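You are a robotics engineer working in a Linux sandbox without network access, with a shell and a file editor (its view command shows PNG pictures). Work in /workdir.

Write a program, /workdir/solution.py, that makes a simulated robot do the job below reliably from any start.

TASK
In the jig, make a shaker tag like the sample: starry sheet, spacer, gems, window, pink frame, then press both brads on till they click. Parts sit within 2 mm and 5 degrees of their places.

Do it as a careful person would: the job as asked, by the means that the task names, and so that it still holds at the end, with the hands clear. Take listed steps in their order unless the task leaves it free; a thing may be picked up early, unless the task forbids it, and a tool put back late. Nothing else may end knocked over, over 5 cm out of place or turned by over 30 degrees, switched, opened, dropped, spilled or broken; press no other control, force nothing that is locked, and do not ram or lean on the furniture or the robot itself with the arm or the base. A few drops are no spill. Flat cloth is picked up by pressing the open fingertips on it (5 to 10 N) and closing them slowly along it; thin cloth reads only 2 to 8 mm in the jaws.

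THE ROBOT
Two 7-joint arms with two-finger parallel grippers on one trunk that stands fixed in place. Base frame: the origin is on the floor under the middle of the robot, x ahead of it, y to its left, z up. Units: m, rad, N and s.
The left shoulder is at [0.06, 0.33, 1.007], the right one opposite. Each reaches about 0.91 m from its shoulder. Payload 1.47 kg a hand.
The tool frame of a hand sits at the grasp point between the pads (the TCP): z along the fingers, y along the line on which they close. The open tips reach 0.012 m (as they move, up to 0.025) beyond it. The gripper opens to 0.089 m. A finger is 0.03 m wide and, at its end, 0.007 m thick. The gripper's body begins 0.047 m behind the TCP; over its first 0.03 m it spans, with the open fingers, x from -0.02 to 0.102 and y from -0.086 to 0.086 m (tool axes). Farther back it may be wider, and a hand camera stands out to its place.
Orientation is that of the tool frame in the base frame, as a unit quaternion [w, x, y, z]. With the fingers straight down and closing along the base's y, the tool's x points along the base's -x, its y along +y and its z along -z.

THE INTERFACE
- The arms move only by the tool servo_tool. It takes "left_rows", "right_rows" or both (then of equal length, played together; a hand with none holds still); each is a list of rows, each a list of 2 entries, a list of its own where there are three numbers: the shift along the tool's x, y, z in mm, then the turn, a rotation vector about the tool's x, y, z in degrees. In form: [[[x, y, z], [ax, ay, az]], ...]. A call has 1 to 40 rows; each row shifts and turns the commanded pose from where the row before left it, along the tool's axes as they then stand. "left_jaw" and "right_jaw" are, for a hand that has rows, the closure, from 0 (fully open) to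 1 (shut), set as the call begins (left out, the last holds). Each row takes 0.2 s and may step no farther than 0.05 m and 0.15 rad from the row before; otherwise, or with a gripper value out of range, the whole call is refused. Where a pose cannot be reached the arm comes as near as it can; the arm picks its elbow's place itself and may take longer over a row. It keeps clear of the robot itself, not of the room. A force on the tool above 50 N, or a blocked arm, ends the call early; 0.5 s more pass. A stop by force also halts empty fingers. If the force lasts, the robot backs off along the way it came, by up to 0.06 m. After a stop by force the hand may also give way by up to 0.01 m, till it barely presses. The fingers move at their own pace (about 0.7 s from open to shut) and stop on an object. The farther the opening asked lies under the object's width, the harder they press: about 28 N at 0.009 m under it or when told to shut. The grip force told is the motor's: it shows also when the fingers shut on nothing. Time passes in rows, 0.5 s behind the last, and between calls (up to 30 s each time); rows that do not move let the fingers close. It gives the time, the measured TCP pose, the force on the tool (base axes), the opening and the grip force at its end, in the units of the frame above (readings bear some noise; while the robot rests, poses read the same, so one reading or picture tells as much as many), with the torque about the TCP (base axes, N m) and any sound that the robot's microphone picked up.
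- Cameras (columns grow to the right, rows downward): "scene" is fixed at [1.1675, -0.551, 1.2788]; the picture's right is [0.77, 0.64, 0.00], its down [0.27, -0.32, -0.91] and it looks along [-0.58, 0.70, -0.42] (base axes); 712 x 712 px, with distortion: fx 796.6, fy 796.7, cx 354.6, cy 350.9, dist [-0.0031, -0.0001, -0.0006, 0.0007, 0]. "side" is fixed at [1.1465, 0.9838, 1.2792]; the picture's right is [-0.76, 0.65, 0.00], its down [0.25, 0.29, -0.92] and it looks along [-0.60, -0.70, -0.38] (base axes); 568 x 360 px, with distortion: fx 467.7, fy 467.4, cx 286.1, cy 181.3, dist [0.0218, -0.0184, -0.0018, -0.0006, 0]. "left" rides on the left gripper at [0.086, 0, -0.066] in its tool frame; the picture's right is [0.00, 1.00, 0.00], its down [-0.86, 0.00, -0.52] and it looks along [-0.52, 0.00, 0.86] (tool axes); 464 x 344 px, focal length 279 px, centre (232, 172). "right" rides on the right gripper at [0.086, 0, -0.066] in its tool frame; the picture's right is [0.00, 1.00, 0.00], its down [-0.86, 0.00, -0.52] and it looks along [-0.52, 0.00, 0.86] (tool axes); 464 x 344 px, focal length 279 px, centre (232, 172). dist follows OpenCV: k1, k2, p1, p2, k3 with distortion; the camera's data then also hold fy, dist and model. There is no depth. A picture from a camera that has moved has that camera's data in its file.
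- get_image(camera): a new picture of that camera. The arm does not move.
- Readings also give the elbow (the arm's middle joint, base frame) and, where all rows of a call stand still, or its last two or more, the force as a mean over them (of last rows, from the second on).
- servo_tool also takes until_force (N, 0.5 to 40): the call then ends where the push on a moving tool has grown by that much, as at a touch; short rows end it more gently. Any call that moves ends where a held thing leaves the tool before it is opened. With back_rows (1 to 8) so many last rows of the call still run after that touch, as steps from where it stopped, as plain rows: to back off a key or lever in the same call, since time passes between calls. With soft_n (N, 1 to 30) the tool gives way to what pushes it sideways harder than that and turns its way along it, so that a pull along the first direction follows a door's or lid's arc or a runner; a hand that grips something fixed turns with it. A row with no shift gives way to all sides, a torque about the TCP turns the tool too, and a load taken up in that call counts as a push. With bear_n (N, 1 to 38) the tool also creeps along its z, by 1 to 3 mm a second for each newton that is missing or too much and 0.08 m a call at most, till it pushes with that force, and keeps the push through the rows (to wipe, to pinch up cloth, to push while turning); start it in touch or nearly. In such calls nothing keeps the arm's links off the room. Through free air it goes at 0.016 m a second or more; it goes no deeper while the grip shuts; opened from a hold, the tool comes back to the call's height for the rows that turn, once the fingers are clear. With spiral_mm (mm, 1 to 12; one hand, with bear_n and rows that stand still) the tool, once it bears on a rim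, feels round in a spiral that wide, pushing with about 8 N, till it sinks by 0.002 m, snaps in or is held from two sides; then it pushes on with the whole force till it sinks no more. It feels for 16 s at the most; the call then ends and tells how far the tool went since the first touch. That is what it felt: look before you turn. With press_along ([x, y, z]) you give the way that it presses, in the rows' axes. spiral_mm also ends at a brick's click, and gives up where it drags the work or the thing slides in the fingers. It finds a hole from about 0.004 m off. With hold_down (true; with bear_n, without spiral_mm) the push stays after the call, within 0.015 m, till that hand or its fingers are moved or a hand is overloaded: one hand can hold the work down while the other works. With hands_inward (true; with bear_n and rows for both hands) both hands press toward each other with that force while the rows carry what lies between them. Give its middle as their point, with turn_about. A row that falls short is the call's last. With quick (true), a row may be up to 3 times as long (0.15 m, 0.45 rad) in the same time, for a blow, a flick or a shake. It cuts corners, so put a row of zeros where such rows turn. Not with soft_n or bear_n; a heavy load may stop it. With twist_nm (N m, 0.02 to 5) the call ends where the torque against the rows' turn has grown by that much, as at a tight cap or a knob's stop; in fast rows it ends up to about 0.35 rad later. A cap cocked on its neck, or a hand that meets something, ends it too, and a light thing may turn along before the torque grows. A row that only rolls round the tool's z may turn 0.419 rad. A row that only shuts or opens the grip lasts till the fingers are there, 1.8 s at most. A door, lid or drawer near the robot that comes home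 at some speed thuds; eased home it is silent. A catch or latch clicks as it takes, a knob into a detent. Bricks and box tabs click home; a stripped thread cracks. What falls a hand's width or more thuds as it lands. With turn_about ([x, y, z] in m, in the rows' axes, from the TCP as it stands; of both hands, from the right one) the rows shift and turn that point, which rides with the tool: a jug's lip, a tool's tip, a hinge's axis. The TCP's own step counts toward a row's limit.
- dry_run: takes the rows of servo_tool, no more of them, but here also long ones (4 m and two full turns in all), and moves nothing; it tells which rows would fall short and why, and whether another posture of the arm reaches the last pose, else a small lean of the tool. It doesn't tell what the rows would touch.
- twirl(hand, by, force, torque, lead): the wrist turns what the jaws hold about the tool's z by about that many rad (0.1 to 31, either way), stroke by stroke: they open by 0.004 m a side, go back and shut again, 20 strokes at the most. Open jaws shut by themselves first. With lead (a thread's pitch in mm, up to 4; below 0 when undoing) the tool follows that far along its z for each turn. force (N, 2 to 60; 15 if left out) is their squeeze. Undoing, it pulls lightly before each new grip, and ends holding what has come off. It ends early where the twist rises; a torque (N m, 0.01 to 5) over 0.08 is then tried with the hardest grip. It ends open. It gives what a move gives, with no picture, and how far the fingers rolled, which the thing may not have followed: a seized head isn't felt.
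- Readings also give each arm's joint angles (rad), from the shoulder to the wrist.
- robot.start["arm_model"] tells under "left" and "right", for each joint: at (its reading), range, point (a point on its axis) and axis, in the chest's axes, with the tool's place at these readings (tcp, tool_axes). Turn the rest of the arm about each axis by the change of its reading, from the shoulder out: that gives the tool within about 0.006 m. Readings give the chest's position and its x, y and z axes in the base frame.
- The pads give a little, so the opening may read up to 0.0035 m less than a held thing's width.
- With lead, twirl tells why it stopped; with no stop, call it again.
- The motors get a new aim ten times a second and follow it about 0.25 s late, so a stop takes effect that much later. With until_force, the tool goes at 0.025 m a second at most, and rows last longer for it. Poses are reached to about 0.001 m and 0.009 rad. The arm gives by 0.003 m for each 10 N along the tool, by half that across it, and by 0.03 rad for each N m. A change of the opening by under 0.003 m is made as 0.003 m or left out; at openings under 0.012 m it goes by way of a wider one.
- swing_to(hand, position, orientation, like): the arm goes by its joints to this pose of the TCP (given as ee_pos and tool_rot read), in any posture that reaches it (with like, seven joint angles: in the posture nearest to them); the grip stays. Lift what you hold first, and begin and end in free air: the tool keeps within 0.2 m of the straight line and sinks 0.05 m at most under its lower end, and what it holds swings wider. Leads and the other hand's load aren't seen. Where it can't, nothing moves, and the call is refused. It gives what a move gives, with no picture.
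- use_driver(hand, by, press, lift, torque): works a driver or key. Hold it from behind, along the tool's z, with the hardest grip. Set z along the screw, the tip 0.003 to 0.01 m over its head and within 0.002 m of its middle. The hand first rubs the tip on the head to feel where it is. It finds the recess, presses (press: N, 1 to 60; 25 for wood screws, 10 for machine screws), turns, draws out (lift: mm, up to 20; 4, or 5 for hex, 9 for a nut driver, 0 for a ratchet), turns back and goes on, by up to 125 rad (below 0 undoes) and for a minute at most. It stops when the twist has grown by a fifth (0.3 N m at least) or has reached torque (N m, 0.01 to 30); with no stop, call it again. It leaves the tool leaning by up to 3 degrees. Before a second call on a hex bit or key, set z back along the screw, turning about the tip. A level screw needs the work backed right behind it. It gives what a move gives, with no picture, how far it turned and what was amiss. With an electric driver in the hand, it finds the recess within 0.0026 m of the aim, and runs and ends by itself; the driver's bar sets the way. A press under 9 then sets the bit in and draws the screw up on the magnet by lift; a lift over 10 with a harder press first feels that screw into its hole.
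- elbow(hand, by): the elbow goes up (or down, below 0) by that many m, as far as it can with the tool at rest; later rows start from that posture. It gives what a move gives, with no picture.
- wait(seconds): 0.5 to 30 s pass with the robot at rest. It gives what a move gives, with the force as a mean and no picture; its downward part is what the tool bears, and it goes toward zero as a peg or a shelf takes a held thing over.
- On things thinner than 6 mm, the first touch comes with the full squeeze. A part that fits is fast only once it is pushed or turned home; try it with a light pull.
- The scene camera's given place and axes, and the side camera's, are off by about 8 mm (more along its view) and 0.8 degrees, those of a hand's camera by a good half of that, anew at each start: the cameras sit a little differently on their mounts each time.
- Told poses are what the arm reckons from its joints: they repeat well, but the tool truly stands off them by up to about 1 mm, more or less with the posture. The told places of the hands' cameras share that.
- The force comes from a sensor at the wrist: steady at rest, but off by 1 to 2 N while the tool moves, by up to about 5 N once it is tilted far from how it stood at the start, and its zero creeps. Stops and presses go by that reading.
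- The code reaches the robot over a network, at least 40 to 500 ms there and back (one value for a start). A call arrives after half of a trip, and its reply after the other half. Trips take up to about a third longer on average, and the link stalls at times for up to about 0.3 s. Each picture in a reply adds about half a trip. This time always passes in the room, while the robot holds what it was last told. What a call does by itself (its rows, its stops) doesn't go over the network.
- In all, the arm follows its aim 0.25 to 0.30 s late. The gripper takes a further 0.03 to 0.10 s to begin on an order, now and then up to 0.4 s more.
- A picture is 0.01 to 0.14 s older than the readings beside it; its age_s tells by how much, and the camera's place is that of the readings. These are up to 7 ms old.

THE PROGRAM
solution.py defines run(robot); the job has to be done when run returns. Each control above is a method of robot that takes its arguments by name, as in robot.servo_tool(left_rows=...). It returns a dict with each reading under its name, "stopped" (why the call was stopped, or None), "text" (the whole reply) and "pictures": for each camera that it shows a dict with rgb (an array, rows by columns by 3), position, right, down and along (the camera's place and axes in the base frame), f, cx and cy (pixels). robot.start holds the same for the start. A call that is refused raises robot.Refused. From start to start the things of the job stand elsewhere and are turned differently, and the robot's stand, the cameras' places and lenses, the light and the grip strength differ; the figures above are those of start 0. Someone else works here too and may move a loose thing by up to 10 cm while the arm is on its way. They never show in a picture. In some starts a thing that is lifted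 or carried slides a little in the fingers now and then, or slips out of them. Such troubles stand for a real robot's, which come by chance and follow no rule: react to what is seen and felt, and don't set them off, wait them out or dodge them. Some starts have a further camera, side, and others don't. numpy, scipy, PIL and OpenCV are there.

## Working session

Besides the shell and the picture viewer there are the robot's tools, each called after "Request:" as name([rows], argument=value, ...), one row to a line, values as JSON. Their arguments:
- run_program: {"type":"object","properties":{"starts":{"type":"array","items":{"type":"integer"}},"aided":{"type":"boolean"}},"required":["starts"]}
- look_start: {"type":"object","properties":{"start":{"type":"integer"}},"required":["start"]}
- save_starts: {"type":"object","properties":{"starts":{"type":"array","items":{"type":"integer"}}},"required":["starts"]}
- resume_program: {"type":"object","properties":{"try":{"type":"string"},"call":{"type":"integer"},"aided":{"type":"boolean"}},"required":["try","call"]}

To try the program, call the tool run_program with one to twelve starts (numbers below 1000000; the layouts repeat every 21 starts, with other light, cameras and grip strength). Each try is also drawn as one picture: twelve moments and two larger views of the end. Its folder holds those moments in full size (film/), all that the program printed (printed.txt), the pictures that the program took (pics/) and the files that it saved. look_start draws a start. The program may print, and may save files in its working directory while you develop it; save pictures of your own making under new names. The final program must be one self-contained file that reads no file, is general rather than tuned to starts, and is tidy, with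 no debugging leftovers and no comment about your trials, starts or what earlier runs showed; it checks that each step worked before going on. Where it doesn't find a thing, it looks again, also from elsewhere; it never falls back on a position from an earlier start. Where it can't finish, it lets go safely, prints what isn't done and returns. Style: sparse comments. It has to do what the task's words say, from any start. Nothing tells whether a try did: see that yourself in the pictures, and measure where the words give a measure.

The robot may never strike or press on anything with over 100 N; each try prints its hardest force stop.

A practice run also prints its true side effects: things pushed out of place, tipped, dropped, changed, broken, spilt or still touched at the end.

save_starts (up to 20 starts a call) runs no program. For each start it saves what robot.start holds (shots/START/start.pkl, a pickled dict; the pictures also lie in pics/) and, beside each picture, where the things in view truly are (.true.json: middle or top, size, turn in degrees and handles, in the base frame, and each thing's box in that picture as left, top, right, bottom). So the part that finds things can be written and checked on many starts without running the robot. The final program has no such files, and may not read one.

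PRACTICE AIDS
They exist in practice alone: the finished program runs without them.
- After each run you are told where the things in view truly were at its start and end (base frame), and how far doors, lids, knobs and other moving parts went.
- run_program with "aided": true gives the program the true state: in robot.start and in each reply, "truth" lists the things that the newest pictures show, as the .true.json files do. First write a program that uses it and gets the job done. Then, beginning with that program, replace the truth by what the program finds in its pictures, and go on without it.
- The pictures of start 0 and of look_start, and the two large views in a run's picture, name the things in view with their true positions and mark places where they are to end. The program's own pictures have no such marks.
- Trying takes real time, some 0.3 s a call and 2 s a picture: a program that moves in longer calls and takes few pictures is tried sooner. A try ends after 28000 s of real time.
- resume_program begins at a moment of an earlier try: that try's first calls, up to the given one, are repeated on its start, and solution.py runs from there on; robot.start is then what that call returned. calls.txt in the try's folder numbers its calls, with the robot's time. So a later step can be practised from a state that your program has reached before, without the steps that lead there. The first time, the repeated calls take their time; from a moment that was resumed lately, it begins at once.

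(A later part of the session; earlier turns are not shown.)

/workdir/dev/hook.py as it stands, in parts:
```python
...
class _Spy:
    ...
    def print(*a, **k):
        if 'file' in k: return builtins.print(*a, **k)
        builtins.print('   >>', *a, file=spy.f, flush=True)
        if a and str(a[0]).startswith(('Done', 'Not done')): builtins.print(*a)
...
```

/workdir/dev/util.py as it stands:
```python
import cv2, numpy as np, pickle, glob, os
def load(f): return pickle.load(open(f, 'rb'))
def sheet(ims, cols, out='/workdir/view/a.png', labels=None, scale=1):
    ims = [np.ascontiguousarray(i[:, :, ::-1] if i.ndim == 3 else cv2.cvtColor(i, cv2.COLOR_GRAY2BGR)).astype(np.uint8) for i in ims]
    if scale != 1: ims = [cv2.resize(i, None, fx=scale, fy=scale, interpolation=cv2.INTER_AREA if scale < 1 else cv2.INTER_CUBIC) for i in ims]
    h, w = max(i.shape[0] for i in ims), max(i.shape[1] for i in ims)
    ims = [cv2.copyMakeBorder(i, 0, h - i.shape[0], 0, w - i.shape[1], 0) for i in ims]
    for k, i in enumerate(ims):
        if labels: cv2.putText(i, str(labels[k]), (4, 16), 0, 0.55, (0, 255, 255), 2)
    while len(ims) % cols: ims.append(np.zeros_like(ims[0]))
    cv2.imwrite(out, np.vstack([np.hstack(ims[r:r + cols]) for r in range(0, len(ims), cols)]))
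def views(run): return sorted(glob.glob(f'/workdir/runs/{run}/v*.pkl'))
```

View /workdir/view/a.png

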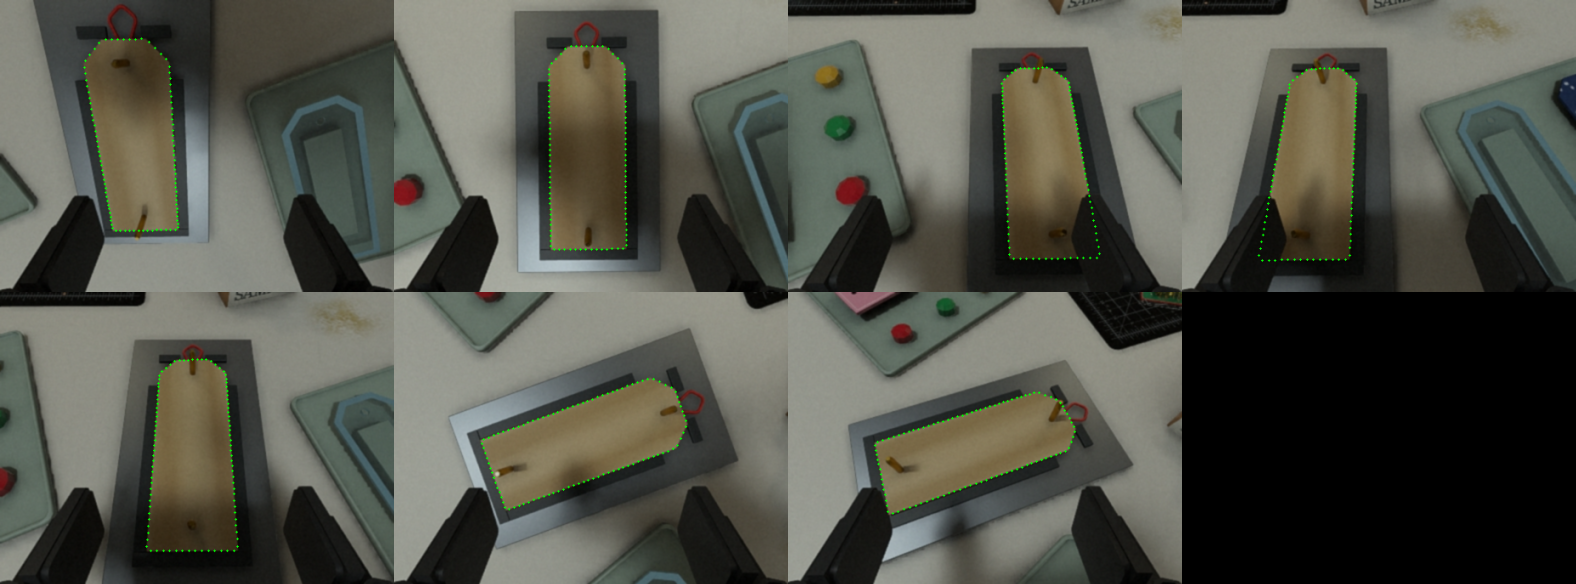

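```bash
cd /workdir/dev; awk '$1>=34 && $1<=80' ../runs/015_start0/log.txt | grep -v ">>" | cut -c1-200; cat ../runs/015_start0/pics/*_right.json | head -c 1500; ls ../runs/015_start0/pics | head -20
```

```text
34 servo l t48 620.9 76.3 883.9 F [-0.2, -1.3, 2.1] o89.0 g0 q 1.5 0.7 -1.0 2.3 0.4 -0.3 0.5 
35 swing l t51 518.4 521.1 980.3 F [-0.6, -0.1, 0.5] o89.0 g0 q -0.4 -0.1 -0.0 2.2 0.0 0.8 -0.1 
36 swing r t54 680.6 75.0 889.4 F [0.0, -0.2, -0.1] o89.0 g0 q 0.6 1.0 -0.1 0.7 -0.0 1.2 0.6 
37 servo r t56 680.2 77.2 854.1 F [-0.3, -0.1, -0.1] o89.0 g0 q 0.6 1.1 -0.1 0.8 -0.1 1.1 0.6 {'jaw': 0.0}
39 IMG right
40 servo r t60 652.0 119.4 843.8 F [-0.1, -0.4, 0.0] o89.0 g0 q 0.9 0.9 -0.3 1.3 -0.3 0.6 1.0 {'jaw': 0.0}
42 IMG right
43 servo r t64 624.1 165.9 824.7 F [-0.2, -0.6, 0.0] o89.0 g0 q 1.4 1.1 -0.8 1.5 -0.5 0.3 1.6 {'jaw': 0.0}
45 IMG right
46 servo r t67 624.6 76.3 824.3 F [-0.3, -0.4, -0.3] o89.0 g0 q 1.5 1.0 -1.0 1.8 -0.6 -0.0 1.6 {'jaw': 0.0}
48 IMG right
49 servo r t70 623.9 120.4 823.6 F [-0.3, -0.3, -0.3] o89.0 g0 q 1.5 1.0 -0.9 1.7 -0.5 0.1 1.6 {'jaw': 0.0}
51 IMG right
52 servo r t75 678.0 83.8 843.6 F [0.1, -0.1, 0.1] o89.0 g0 q -0.1 1.1 0.9 1.3 -0.6 0.6 -0.5 {'jaw': 0.0}
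54 IMG right
55 servo r t78 668.8 58.6 823.6 F [0.0, -0.4, 0.0] o89.0 g0 q -0.4 1.3 1.1 1.7 -0.7 0.1 -0.7 {'jaw': 0.0}
57 IMG right
58 servo r t82 668.4 58.8 882.7 F [0.2, -0.5, 0.2] o89.0 g0 q -0.4 1.2 1.1 1.7 -0.6 0.2 -0.6 
59 swing r t85 520.6 -517.3 978.2 F [0.1, -0.5, 0.1] o89.0 g0 q -0.5 -0.1 0.1 2.2 0.0 0.8 -0.1 
60 swing l t87 804.3 133.2 933.5 F [-0.1, -1.7, 2.8] o89.0 g0 q 0.6 0.7 -0.3 1.7 0.2 -0.3 0.1 
61 servo l t88 803.5 134.0 932.0 F [-0.1, -1.3, 2.8] o89.0 g0 q 0.6 0.7 -0.3 1.7 0.2 -0.3 0.1 {'jaw': 0.0}
63 IMG left
64 servo l t91 808.8 87.0 932.9 F [-0.6, -1.3, 1.5] o89.0 g0 q 1.2 1.3 -1.2 1.4 0.6 0.3 0.7 {'jaw': 0.0}
66 IMG left
67 servo l t95 808.9 87.4 932.7 F [-0.4, -1.2, 1.5] o89.0 g0 q 1.2 1.3 -1.2 1.4 0.6 0.3 0.7 
68 swing l t98 518.6 521.2 979.0 F [-0.7, -0.1, 0.7] o89.0 g0 q -0.4 -0.1 -0.0 2.2 0.0 0.8 -0.1 
69 swing r t100 685.5 -116.4 890.0 F [-0.2, -0.4, 0.1] o89.0 g0 q 0.1 0.5 0.2 1.8 -0.2 0.5 0.2 
70 servo r t102 684.5 -116.5 827.1 F [0.0, -0.4, 0.1] o70.1 g0 q 0.1 0.6 0.2 1.8 -0.3 0.4 0.2 {'jaw': 0.21}
72 IMG right
73 servo r t104 684.3 -119.2 827.1 F [-0.2, -0.2, -0.1] o70.1 g0 q 0.1 0.6 0.2 1.8 -0.3 0.4 0.2 
74 servo r t106 683.1 -120.5 814.5 F [0.0, -0.3, 0.0] o70.1 g0 q 0.1 0.6 0.2 1.8 -0.3 0.3 0.2 {'until_force': 4}
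75 servo r t110 683.3 -120.3 793.2 F [0.0, -0.4, 0.0] o70.1 g0 q 0.2 0.7 0.2 1.8 -0.3 0.3 0.2 {'until_force': 3}
76 servo r t111 683.3 -120.3 793.5 F [-0.1, -0.5, 0.0] o56.0 g19 q 0.2 0.7 0.2 1.8 -0.3 0.3 0.2 {'jaw': 0.4}
77 servo r t113 683.3 -119.8 834.2 F [0.0, -0.3, -0.1] o56.0 g18 q 0.1 0.6 0.2 1.8 -0.2 0.4 0.2 
79 IMG right
80 servo r t117 689.6 121.8 834.1 F [0.0, -0.5, -0.4] o56.0 g19 q 0.7 1.1 -0.0 0.8 -0.3 0.9 0.8 
{"position": [0.3588, -0.13, 1.1197], "right": [-0.0023, 1.0, -0.0014], "down": [0.8571, 0.0027, 0.5151], "along": [0.5151, -0.0, -0.8571], "f": 279.3, "cx": 232.0, "cy": 172.0, "age_s": 0.051}{"position": [0.6805, -0.1429, 1.1001], "right": [0.1482, -0.9889, -0.0057], "down": [-0.9889, -0.1482, -0.0055], "along": [0.0046, 0.0065, -1.0], "f": 279.3, "cx": 232.0, "cy": 172.0, "age_s": 0.037}{"position": [0.7545, 0.0752, 0.9338], "right": [-0.0061, -1.0, 0.0013], "down": [-0.9329, 0.0061, 0.3602], "along": [-0.3602, 0.001, -0.9329], "f": 279.3, "cx": 232.0, "cy": 172.0, "age_s": 0.056}{"position": [0.6926, 0.1184, 0.9455], "right": [-0.0014, -1.0, 0.001], "down": [-1.0, 0.0014, 0.0055], "along": [-0.0055, -0.001, -1.0], "f": 279.3, "cx": 232.0, "cy": 172.0, "age_s": 0.037}{"position": [0.6201, 0.1642, 0.9338], "right": [0.0032, -1.0, -0.0026], "down": [-0.9151, -0.0019, -0.4032], "along": [0.4032, 0.0036, -0.9151], "f": 279.3, "cx": 232.0, "cy": 172.0, "age_s": 0.042}{"position": [0.6207, 0.0746, 0.9336], "right": [0.0029, -1.0, -0.0024], "down": [-0.9148, -0.0017, -0.404], "along": [0.404, 0.0034, -0.9148], "f": 279.3, "cx": 232.0, "cy": 172.0, "age_s": 0.044}{"position": [0.6195, 0.1192, 0.9328], "right": [0.0042, -1.0, 0.0042], "down": [-0.9133, -0.0056, -0.4072], "along": [0.4073, -0.0021, -0.9133], "f": 279.3, "cx": 232.0, "cy": 172.0, "age_s": 0.035}{"position":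 [0.6922, 0.1201, 0.9449], "right": [0.9418, -0.3362, -0.0039], "down": [-0.3361, -0.9418, 0.0042], "along": [-0000_left.json
000_left.png
000_right.json
000_right.png
000_scene.json
000_scene.png
000_side.json
000_side.png
007_right.json
007_right.png
014_left.json
014_left.png
018_left.json
018_left.png
022_left.json
022_left.png
025_left.json
025_left.png
029_left.json
029_left.png
```

```bash
cd /workdir/dev; python - <<'E'
from util import *
ims=[]
for r,side in (('015_start0','left'),('015_start0','right'),('015_start8','left'),('015_start5','right')):
    P=[p for p in map(load,views(r)[:20]) if p['side']==side and p['opening']>0.088]
    m=np.mean([p['rgb'] for p in P],0); print(len(P),[p['opening'] for p in P][:3])
    m=((m/255)**0.6*255)
    ims+= [m[190:300,70:160], m[190:300,304:394]]
sheet(ims,4,scale=4.2)
E
```

```text
10 [0.089, 0.089, 0.089]
8 [0.089, 0.089, 0.089]
8 [0.0888, 0.0888, 0.0888]
8 [0.0887, 0.0887, 0.0887]
```

View /workdir/view/a.png

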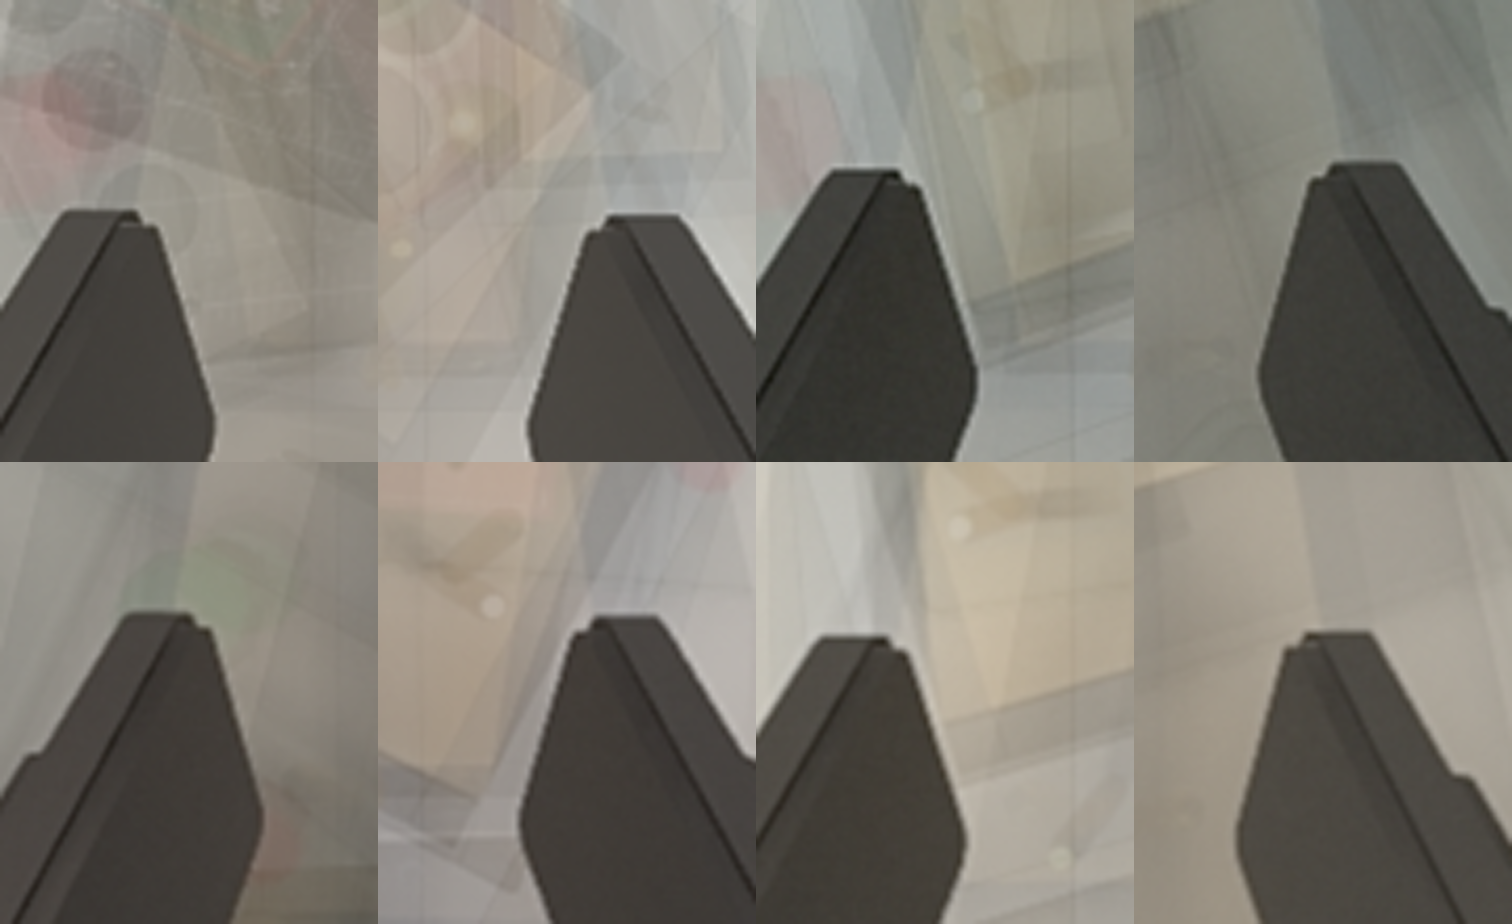

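```bash
cd /workdir/dev && wc -l *.py && cat p1_head.py p2_vision.py
```

```text
   59 base.py
   36 colstat.py
   12 exp.py
   41 hook.py
   30 layouts.py
   62 measure.py
   13 offline.py
   79 p1_head.py
  336 p2_vision.py
   91 p3_hand.py
  471 p4_job.py
   34 summ.py
   24 t1.py
   12 util.py
 1300 total
"""Assembles a shaker tag in its jig, guided by the two hand cameras.

Lengths are in mm and angles in degrees. Poses are 4x4 matrices in the base
frame. A flat part's frame lies on its top face, with x toward the pointed end.
"""
import collections
import itertools

import cv2
import numpy as np
from scipy.spatial.transform import Rotation

HALF_LENGTH, HALF_WIDTH, CHAMFER = 75.0, 28.0, 14.0
HOLE_X, HOLE_R, WELL_X, WELL_R = 61.0, 2.75, 34.0, 13.8
OUTLINE = np.array([(-HALF_LENGTH, -HALF_WIDTH), (HALF_LENGTH - CHAMFER, -HALF_WIDTH),
                    (HALF_LENGTH, CHAMFER - HALF_WIDTH), (HALF_LENGTH, HALF_WIDTH - CHAMFER),
                    (HALF_LENGTH - CHAMFER, HALF_WIDTH), (-HALF_LENGTH, HALF_WIDTH)])
FULL_OPEN, FINGER_HALF_WIDTH = 89.0, 15.0
UP = np.array([0.0, 0.0, 1.0])


class Stuck(Exception):
    """The job cannot go on."""


class Slipped(Exception):
    """A part has left the fingers."""


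# ---------------------------------------------------------------- poses

def frame(position=(0, 0, 0), rotation=np.eye(3)):
    pose = np.eye(4)
    pose[:3, :3], pose[:3, 3] = rotation, position
    return pose


def turned(axes, angles):
    return Rotation.from_euler(axes, angles, degrees=True).as_matrix()


def nudged(pose, change):
    """The pose shifted along and turned about its own axes."""
    return pose @ frame(change[:3], Rotation.from_rotvec(change[3:], degrees=True).as_matrix())


def shifted(pose, by):
    return frame(pose[:3, 3] + by, pose[:3, :3])


def carry(pose, points):
    return np.asarray(points, float) @ pose[:3, :3].T + pose[:3, 3]


def difference(a, b):
    """Shift and turn from pose a to pose b, in a's axes."""
    step = np.linalg.inv(a) @ b
    return np.r_[step[:3, 3], Rotation.from_matrix(step[:3, :3]).as_rotvec(degrees=True)]


def heading(pose):
    return np.degrees(np.arctan2(pose[1, 0], pose[0, 0]))


def slope(pose):
    return np.degrees(np.arccos(np.clip(pose[2, 2], -1, 1)))


def attitude(yaw, lean):
    """Fingers down and leaning toward yaw, with the camera on that side."""
    return turned("ZYX", [yaw, -lean, 180])


def finger_length(opening):
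    """How far the tips reach beyond the TCP; the fingers swing on links."""
    return np.sqrt(55.0 ** 2 - (opening / 2 - 9.0) ** 2) - 30.6


CAMERA_MOUNT = frame((86.5, 0, -66.6), turned("YZ", [-31.15, 90]))


# ---------------------------------------------------------------- the parts' shapes

def polygon_edge(corners, spacing=4.0):
    """Points along a counter-clockwise polygon, and their outward normals."""
    points, normals = [], []
    for a, b in zip(corners, np.roll(corners, -1, axis=0)):
        length = np.linalg.norm(b - a)
        along = np.linspace(2.5, length - 2.5, int(length / spacing))[:, None] / length
        points.append(a + along * (b - a))
        normals.append(np.tile([b[1] - a[1], a[0] - b[0]], (len(along), 1)) / length)
    return np.vstack(points), np.vstack(normals)


def circle(count):
    angles = np.arange(count) * 2 * np.pi / count
    return np.c_[np.cos(angles), np.sin(angles)]


def inset(margin):
    cut = margin * np.tan(np.pi / 8)
    return OUTLINE + [(margin, margin), (-cut, margin), (-margin, cut),
                      (-margin, -cut), (-cut, -margin), (margin, -margin)]


class Part:
    """A kind of part. Its colour is (log red/green, log blue/green) against white."""

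    def __init__(self, name, colour, tolerance, thickness):
        self.name, self.colour, self.tolerance, self.thickness = name, colour, tolerance, thickness


class Layer(Part):
    width = 2 * HALF_WIDTH

    def __init__(self, *part, holes=False, wells=0.0, rim=0.0):
        super().__init__(*part)
        self.wells, self.rim = wells, rim
        self.gape, self.pinch = self.width + 14, self.width - (3 if self.thickness < 2 else 9)
        edges = [polygon_edge(OUTLINE)]
        if rim:
            points, normals = polygon_edge(inset(rim))
            edges.append((points, -normals))
        rounds = [(x, HOLE_R, 8) for x in (-HOLE_X, HOLE_X) if holes]
        rounds += [(x, wells, 16) for x in (-WELL_X, 0, WELL_X) if wells]
        edges += [((x, 0) + radius * circle(count), -circle(count)) for x, radius, count in rounds]
        self.points, self.normals = (np.pad(np.vstack(rows), ((0, 0), (0, 1))) for rows in zip(*edges))

    def edges(self, view, pose):
        """Edge points in the part's frame, and their outward normals in the picture."""
        tangents = np.cross(UP, self.normals)
        way = view.pixels(carry(pose, self.points + 0.1 * tangents)) - view.pixels(carry(pose, self.points))
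        return self.points, way[:, ::-1] * (-1, 1) / np.linalg.norm(way, axis=1)[:, None]

    def stencil(self, yaw, cell):
        """Weights that sum to one on the part's face and to minus one beside it."""
        half = int(88 / cell)

        def filled(polygon):
            image = np.zeros((2 * half + 1,) * 2, np.uint8)
            corners = polygon @ turned("z", yaw)[:2, :2].T / cell + half
            return cv2.fillPoly(image, [np.round(16 * corners).astype(np.int32)], 255, cv2.LINE_AA, 4) / 255

        face, beside = filled(inset(1)), filled(inset(-7)) - filled(inset(-1))
        if self.rim:
            face, beside = face - filled(inset(self.rim)), beside + filled(inset(self.rim + 1)) - filled(inset(11))
        if self.wells:
            wells = sum(filled((x, 0) + self.wells * circle(24)) for x in (-WELL_X, 0, WELL_X))
            face, beside = face - wells, beside + 3 * wells
        return (face / face.sum() - beside / beside.sum()).astype(np.float32)


class Round(Part):
    """A solid of revolution; its frame lies in the middle of its foot."""

    def __init__(self, name, colour, tolerance, profile):
        super().__init__(name, colour, tolerance, profile[-1][1])
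        self.width = 2 * profile[0][0]
        self.gape, self.pinch = self.width + 11, self.width - 10
        self.points = np.vstack([np.c_[radius * circle(48), np.full(48, z)] for radius, z in profile])

    def edges(self, view, pose):
        normals = circle(36)
        return self.points[(view.pixels(carry(pose, self.points)) @ normals.T).argmax(axis=0)], normals

    def silhouette(self, view, pose):
        return cv2.convexHull(view.pixels(carry(pose, self.points)).astype(np.float32))


BACK = Layer("tag back", (0.17, -0.31), 0.12, 4.0)
STARRY = Layer("starry sheet", (-0.26, 0.46), 0.18, 1.5, holes=True)
SPACER = Layer("spacer", (0.0, 0.0), 0.08, 12.0, holes=True, wells=WELL_R)
WINDOW = Layer("window", (-0.26, 0.13), 0.11, 1.5, rim=5.0)
FRAME = Layer("pink frame", (0.42, 0.07), 0.14, 3.0, holes=True, wells=15.2)
GEM_PROFILE = [(9.8, 0), (9.8, 7), (5.5, 11)]
GEMS = [Round("red gem", (1.2, 0.1), 0.42, GEM_PROFILE), Round("gold gem", (0.3, -1.15), 0.36, GEM_PROFILE),
        Round("green gem", (-0.78, -0.5), 0.3, GEM_PROFILE)]
BRAD = Round("brad", (0.25, -1.15), 0.42, [(7.5, 0), (7.5, 8), (6.5, 9.8), (3.8, 11), (0.1, 11.5)])


# ---------------------------------------------------------------- seeing

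class View:
    """A picture of a hand camera, with the tool's pose at that moment."""

    def __init__(self, hand, picture):
        self.hand, self.focal = hand, picture["f"]
        self.centre = np.array([picture["cx"], picture["cy"]]) - 0.5
        axes = Rotation.from_matrix(np.transpose([picture[k] for k in ("right", "down", "along")]))
        self.tool = frame(1000 * np.array(picture["position"]), axes.as_matrix()) @ np.linalg.inv(CAMERA_MOUNT)
        self.rgb = cv2.GaussianBlur(np.asarray(picture["rgb"], np.float32), (0, 0), 0.7)
        self.size = np.array(self.rgb.shape[1::-1])
        self.light = self.rgb[..., 1]
        logs = np.log(cv2.GaussianBlur(self.rgb, (0, 0), 0.7) + 4)
        chroma = logs[..., [0, 2]] - logs[..., [1]]
        if hand.white is None:
            hand.white = np.median(chroma[self.light > np.median(self.light)], axis=0)
        self.chroma = chroma - hand.white
        self.cache = {}

    @property
    def camera(self):
        return self.tool @ self.hand.mount

    def pixels(self, points):
        camera = self.camera
        local = (np.atleast_2d(points) - camera[:3, 3]) @ camera[:3, :3]
        return self.focal * local[:, :2] / np.maximum(local[:, 2:], 1) + self.centre

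    def ray(self, pixel):
        return self.camera[:3, :3] @ np.r_[(np.asarray(pixel) - self.centre) / self.focal, 1]

    def point(self, pixel, height):
        origin, ray = self.camera[:3, 3], self.ray(pixel)
        return origin + ray * (height - origin[2]) / min(ray[2], -0.2)

    def shows(self, pixels, margin=3):
        return ((pixels > margin) & (pixels < self.size - 1 - margin)).all(axis=-1)

    def scale(self, point):
        """Pixels per mm at this point."""
        return self.focal / max((point - self.camera[:3, 3]) @ self.camera[:3, 2], 20)

    def likeness(self, part):
        """From 0 to 1, how much each pixel has the part's colour."""
        if part not in self.cache:
            like = np.exp(-((self.chroma - part.colour) ** 2).sum(axis=2) / (2 * part.tolerance ** 2))
            if part is SPACER:
                brightest = cv2.blur(cv2.dilate(self.light, np.ones((21, 21))), (11, 11))
                like *= np.minimum(self.light / (0.9 * brightest + 1), 1) ** 3 * np.clip(self.light / 30 - 1, 0, 1)
            self.cache[part] = like.astype(np.float32)
        return self.cache[part]


def sample(image, pixels):
    pixels = np.asarray(pixels, np.float32)
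    return cv2.remap(image, pixels[..., 0], pixels[..., 1], cv2.INTER_LINEAR)


def match_edges(view, part, pose, reach):
    """Finds the part's edges within reach (pixels) of where the pose puts them.

    Far searches go by colour, near ones by contrast, which is more exact.
    """
    points, normals = part.edges(view, pose)
    pixels = view.pixels(carry(pose, points))
    steps = np.arange(-reach - 1, reach + 1.1, 0.25)
    lines = pixels[:, None] + steps[:, None] * normals[:, None]
    like = view.likeness(part)
    if reach > 2:
        profile = sample(like, lines)
        strength = (profile[:, :-8] - profile[:, 8:]) * (1 - 0.4 * (steps[4:-4] / reach) ** 2)
        steps, least = steps[4:-4], 0.12
    else:
        profile = sample(view.rgb, lines)
        strength = np.linalg.norm(profile[:, :-4] - profile[:, 4:], axis=2)
        steps, least = steps[2:-2], 3.0
    rows, best = np.arange(len(points)), strength.argmax(axis=1)
    inner = np.clip(best, 1, len(steps) - 2)
    before, peak, after = (strength[rows, inner + k] for k in (-1, 0, 1))
    offsets = steps[inner] + 0.125 * np.clip((before - after) / np.minimum(before - 2 * peak + after, -1e-6), -1, 1)
    found = pixels + offsets[:, None] * normals
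    inside = sample(like, found[:, None] - np.array([[1.5], [2.5], [3.5]]) * normals[:, None]).max(axis=1)
    good = (best == inner) & (peak > least) & (inside > 0.25) & view.shows(found)
    return points[good], found[good], normals[good]


def misfit(view, pose, matches):
    points, found, normals = matches
    return ((view.pixels(carry(pose, points)) - found) * normals).sum(axis=1)


def solve(residuals, guess, spread, noise):
    """Robust least squares, with a prior of the given spread around zero."""
    guess, prior = np.array(guess, float), 1 / np.square(spread)
    for _ in range(4):
        errors = residuals(guess)
        slopes = np.array([residuals(guess + 0.01 * unit) - errors for unit in np.eye(len(guess))]) / 0.01
        weighted = slopes / (noise ** 2 + errors ** 2)
        guess -= np.linalg.solve(weighted @ slopes.T + np.diag(prior), weighted @ errors + prior * guess)
    return guess


def fit(view, part, guess, spread, reach=5.0):
    """Refines a pose that is good to about reach (mm); also gives the share of edges that fit."""
    change = np.zeros(6)
    widest = max(reach * view.scale(guess[:3, 3]), 4)
    for window in (widest, widest, max(widest / 2, 3), 3, 1.5, 1.5):
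        matches = match_edges(view, part, nudged(guess, change), window)
        if len(matches[0]) < 8:
            return guess, 0.0
        change = solve(lambda c: misfit(view, nudged(guess, c), matches), change, spread, window / 4)
    pose = nudged(guess, change)
    return pose, (abs(misfit(view, pose, matches)) < 0.8).sum() / len(part.edges(view, pose)[0])


def best_fit(view, part, guesses, spread, reach=5.0):
    return max((fit(view, part, guess, spread, reach) for guess in guesses), key=lambda result: result[1])


def find_layer(view, part, height, cell=2.0):
    """Searches the whole picture for a layer that lies about level at this height."""
    corners = np.array([view.point(corner * view.size, height)[:2] for corner in np.ndindex(2, 2)])
    below = view.point(view.centre, height)[:2]
    low, high = np.maximum(corners.min(axis=0), below - 300), np.minimum(corners.max(axis=0), below + 300)
    grid = np.dstack(np.meshgrid(*(np.arange(a - 20, b + 20, cell) for a, b in zip(low, high))))
    pixels = view.pixels(np.c_[grid.reshape(-1, 2), np.full(grid.size // 2, height)]).reshape(grid.shape)
    top = sample(view.likeness(part), pixels)
    peaks = []
    for yaw in range(0, 360, 5):
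        _, score, _, (column, row) = cv2.minMaxLoc(
            cv2.filter2D(top, -1, part.stencil(yaw, cell), borderType=cv2.BORDER_CONSTANT))
        peaks.append((score, yaw, *grid[row, column]))
    score, yaw, x, y = max(peaks)
    if score < 0.2:
        return None, 0.0
    guesses = [frame((x, y, height), turned("z", yaw + flip)) for flip in (0, 180)]
    return best_fit(view, part, guesses, (10, 10, 8, 3, 3, 10))


def centroid(contour):
    moments = cv2.moments(contour)
    return np.array([moments["m10"], moments["m01"]]) / max(moments["m00"], 1e-6)


def find_rounds(view, part, height, leeway):
    """All gems or brads of a kind that stand within leeway of this height, as (pose, support)."""
    mask = cv2.morphologyEx((view.likeness(part) > 0.4).astype(np.uint8), cv2.MORPH_CLOSE, np.ones((3, 3)))
    found = []
    for contour in cv2.findContours(mask, cv2.RETR_EXTERNAL, cv2.CHAIN_APPROX_SIMPLE)[0]:
        hull = cv2.convexHull(contour)
        area = cv2.contourArea(hull) + cv2.arcLength(hull, True) / 2
        if area < 30 or cv2.contourArea(contour) < 0.4 * cv2.contourArea(hull):
            continue
        guess = frame(view.point(centroid(hull), height + 5.5) - 5.5 * UP)
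        if not 0.4 < area / cv2.contourArea(part.silhouette(view, guess)) < 1.8:
            continue
        pose, support = fit(view, part, guess, (10, 10, leeway, 0.01, 0.01, 0.01), 2.5)
        if support > 0.4:
            found.append((pose, support))
    return found


def triangulate(sightings):
    """Where the lines of sight to a round part meet, and by how much they miss."""
    rows, sides = [], []
    for view, pose in sightings:
        origin = view.camera[:3, 3] - 5.5 * UP
        ray = pose[:3, 3] - origin
        rows.append(np.eye(3) - np.outer(ray, ray) / (ray @ ray))
        sides.append(rows[-1] @ origin)
    point, miss = np.linalg.lstsq(np.vstack(rows), np.hstack(sides), rcond=None)[:2]
    return point, np.sqrt(miss.sum())


def calibrate(hand, views, guess):
    """Fits the camera's mount and the tag back's pose to pictures from several sides."""
    spread = (8, 8, 8, 0.7, 0.7, 0.7, 20, 20, 20, 0.01, 0.01, 5)
    poses = [fit(view, BACK, pose, (10, 10, 10, 1, 1, 5))[0] for view, pose in views]
    matches = [match_edges(view, BACK, pose, 1.5) for (view, _), pose in zip(views, poses)]

    def residuals(change):
        hand.mount = nudged(CAMERA_MOUNT, change[:6])
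        return np.concatenate([misfit(view, nudged(guess, change[6:]), found)
                               for (view, _), found in zip(views, matches)])

    change = np.zeros(12)
    for noise in (10, 3, 1, 0.5, 0.5):
        change = solve(residuals, change, spread, noise)
    error = np.median(abs(residuals(change)))
    return nudged(guess, change[6:]), error


def find_sample(view, lowest):
    """A pink face with three wells in a row, at any tilt and above the given height."""
    mask = (view.likeness(FRAME) > 0.3).astype(np.uint8)
    contours, nesting = cv2.findContours(mask, cv2.RETR_CCOMP, cv2.CHAIN_APPROX_NONE)
    holes = {}
    for index, contour in enumerate(contours):
        if nesting[0, index, 3] >= 0 and cv2.contourArea(contour) > 60:
            holes.setdefault(nesting[0, index, 3], []).append(contour)
    guesses = []
    for group in holes.values():
        for pair in itertools.permutations(sorted(group, key=cv2.contourArea)[-4:], 2):
            rays = [view.ray(centroid(hole)) for hole in pair]
            widths = [max(cv2.minAreaRect(hole)[1]) for hole in pair]
            depth = 2 * FRAME.wells * view.focal / np.mean(widths)
            if not 1.5 < depth * np.linalg.norm(rays[0] - rays[1]) / WELL_X < 2.4:
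                continue
            ahead = (rays[0] - rays[1]) / np.linalg.norm(rays[0] - rays[1])
            side = np.cross(ahead, rays[0]) / np.linalg.norm(np.cross(ahead, rays[0]))
            guesses.append(frame(view.camera[:3, 3] + depth * np.mean(rays, axis=0),
                                 np.c_[ahead, side, np.cross(ahead, side)]))
    found = []
    for pose in guesses:
        for reach in (7, 3):
            pose, support = fit(view, FRAME, pose, (10, 10, 20, 15, 15, 10), reach)
        corners = view.pixels(carry(pose, [(x, y, 0) for x in (-70, 70) for y in (-23, 23)]))
        square, pointed = sample(view.likeness(FRAME), corners.reshape(2, 2, 2)).mean(axis=1)
        if support > 0.5 and square > pointed + 0.15 and pose[2, 3] > lowest:
            found.append((pose, support))
    return max(found, key=lambda result: result[1], default=(None, 0))[0]


def gem_evidence(view, pose):
    """For each well of the sample, from the pointed end on, how much it shows of each gem's colour."""
    disc = np.vstack([radius * circle(4 * radius) for radius in range(1, 10)])
    hues = np.array([gem.colour for gem in GEMS])
    hues /= np.linalg.norm(hues, axis=1)[:, None]
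    rows = []
    for x in (WELL_X, 0, -WELL_X):
        chroma = sample(view.chroma, view.pixels(carry(pose, np.c_[disc + (x, 0), np.full(len(disc), -5)]))[None])[0]
        strength = np.linalg.norm(chroma, axis=1)[:, None]
        rows.append((np.minimum(strength, 0.4) * np.exp(8 * (chroma @ hues.T / (strength + 1e-6) - 1))).mean(axis=0))
    return np.array(rows)
```

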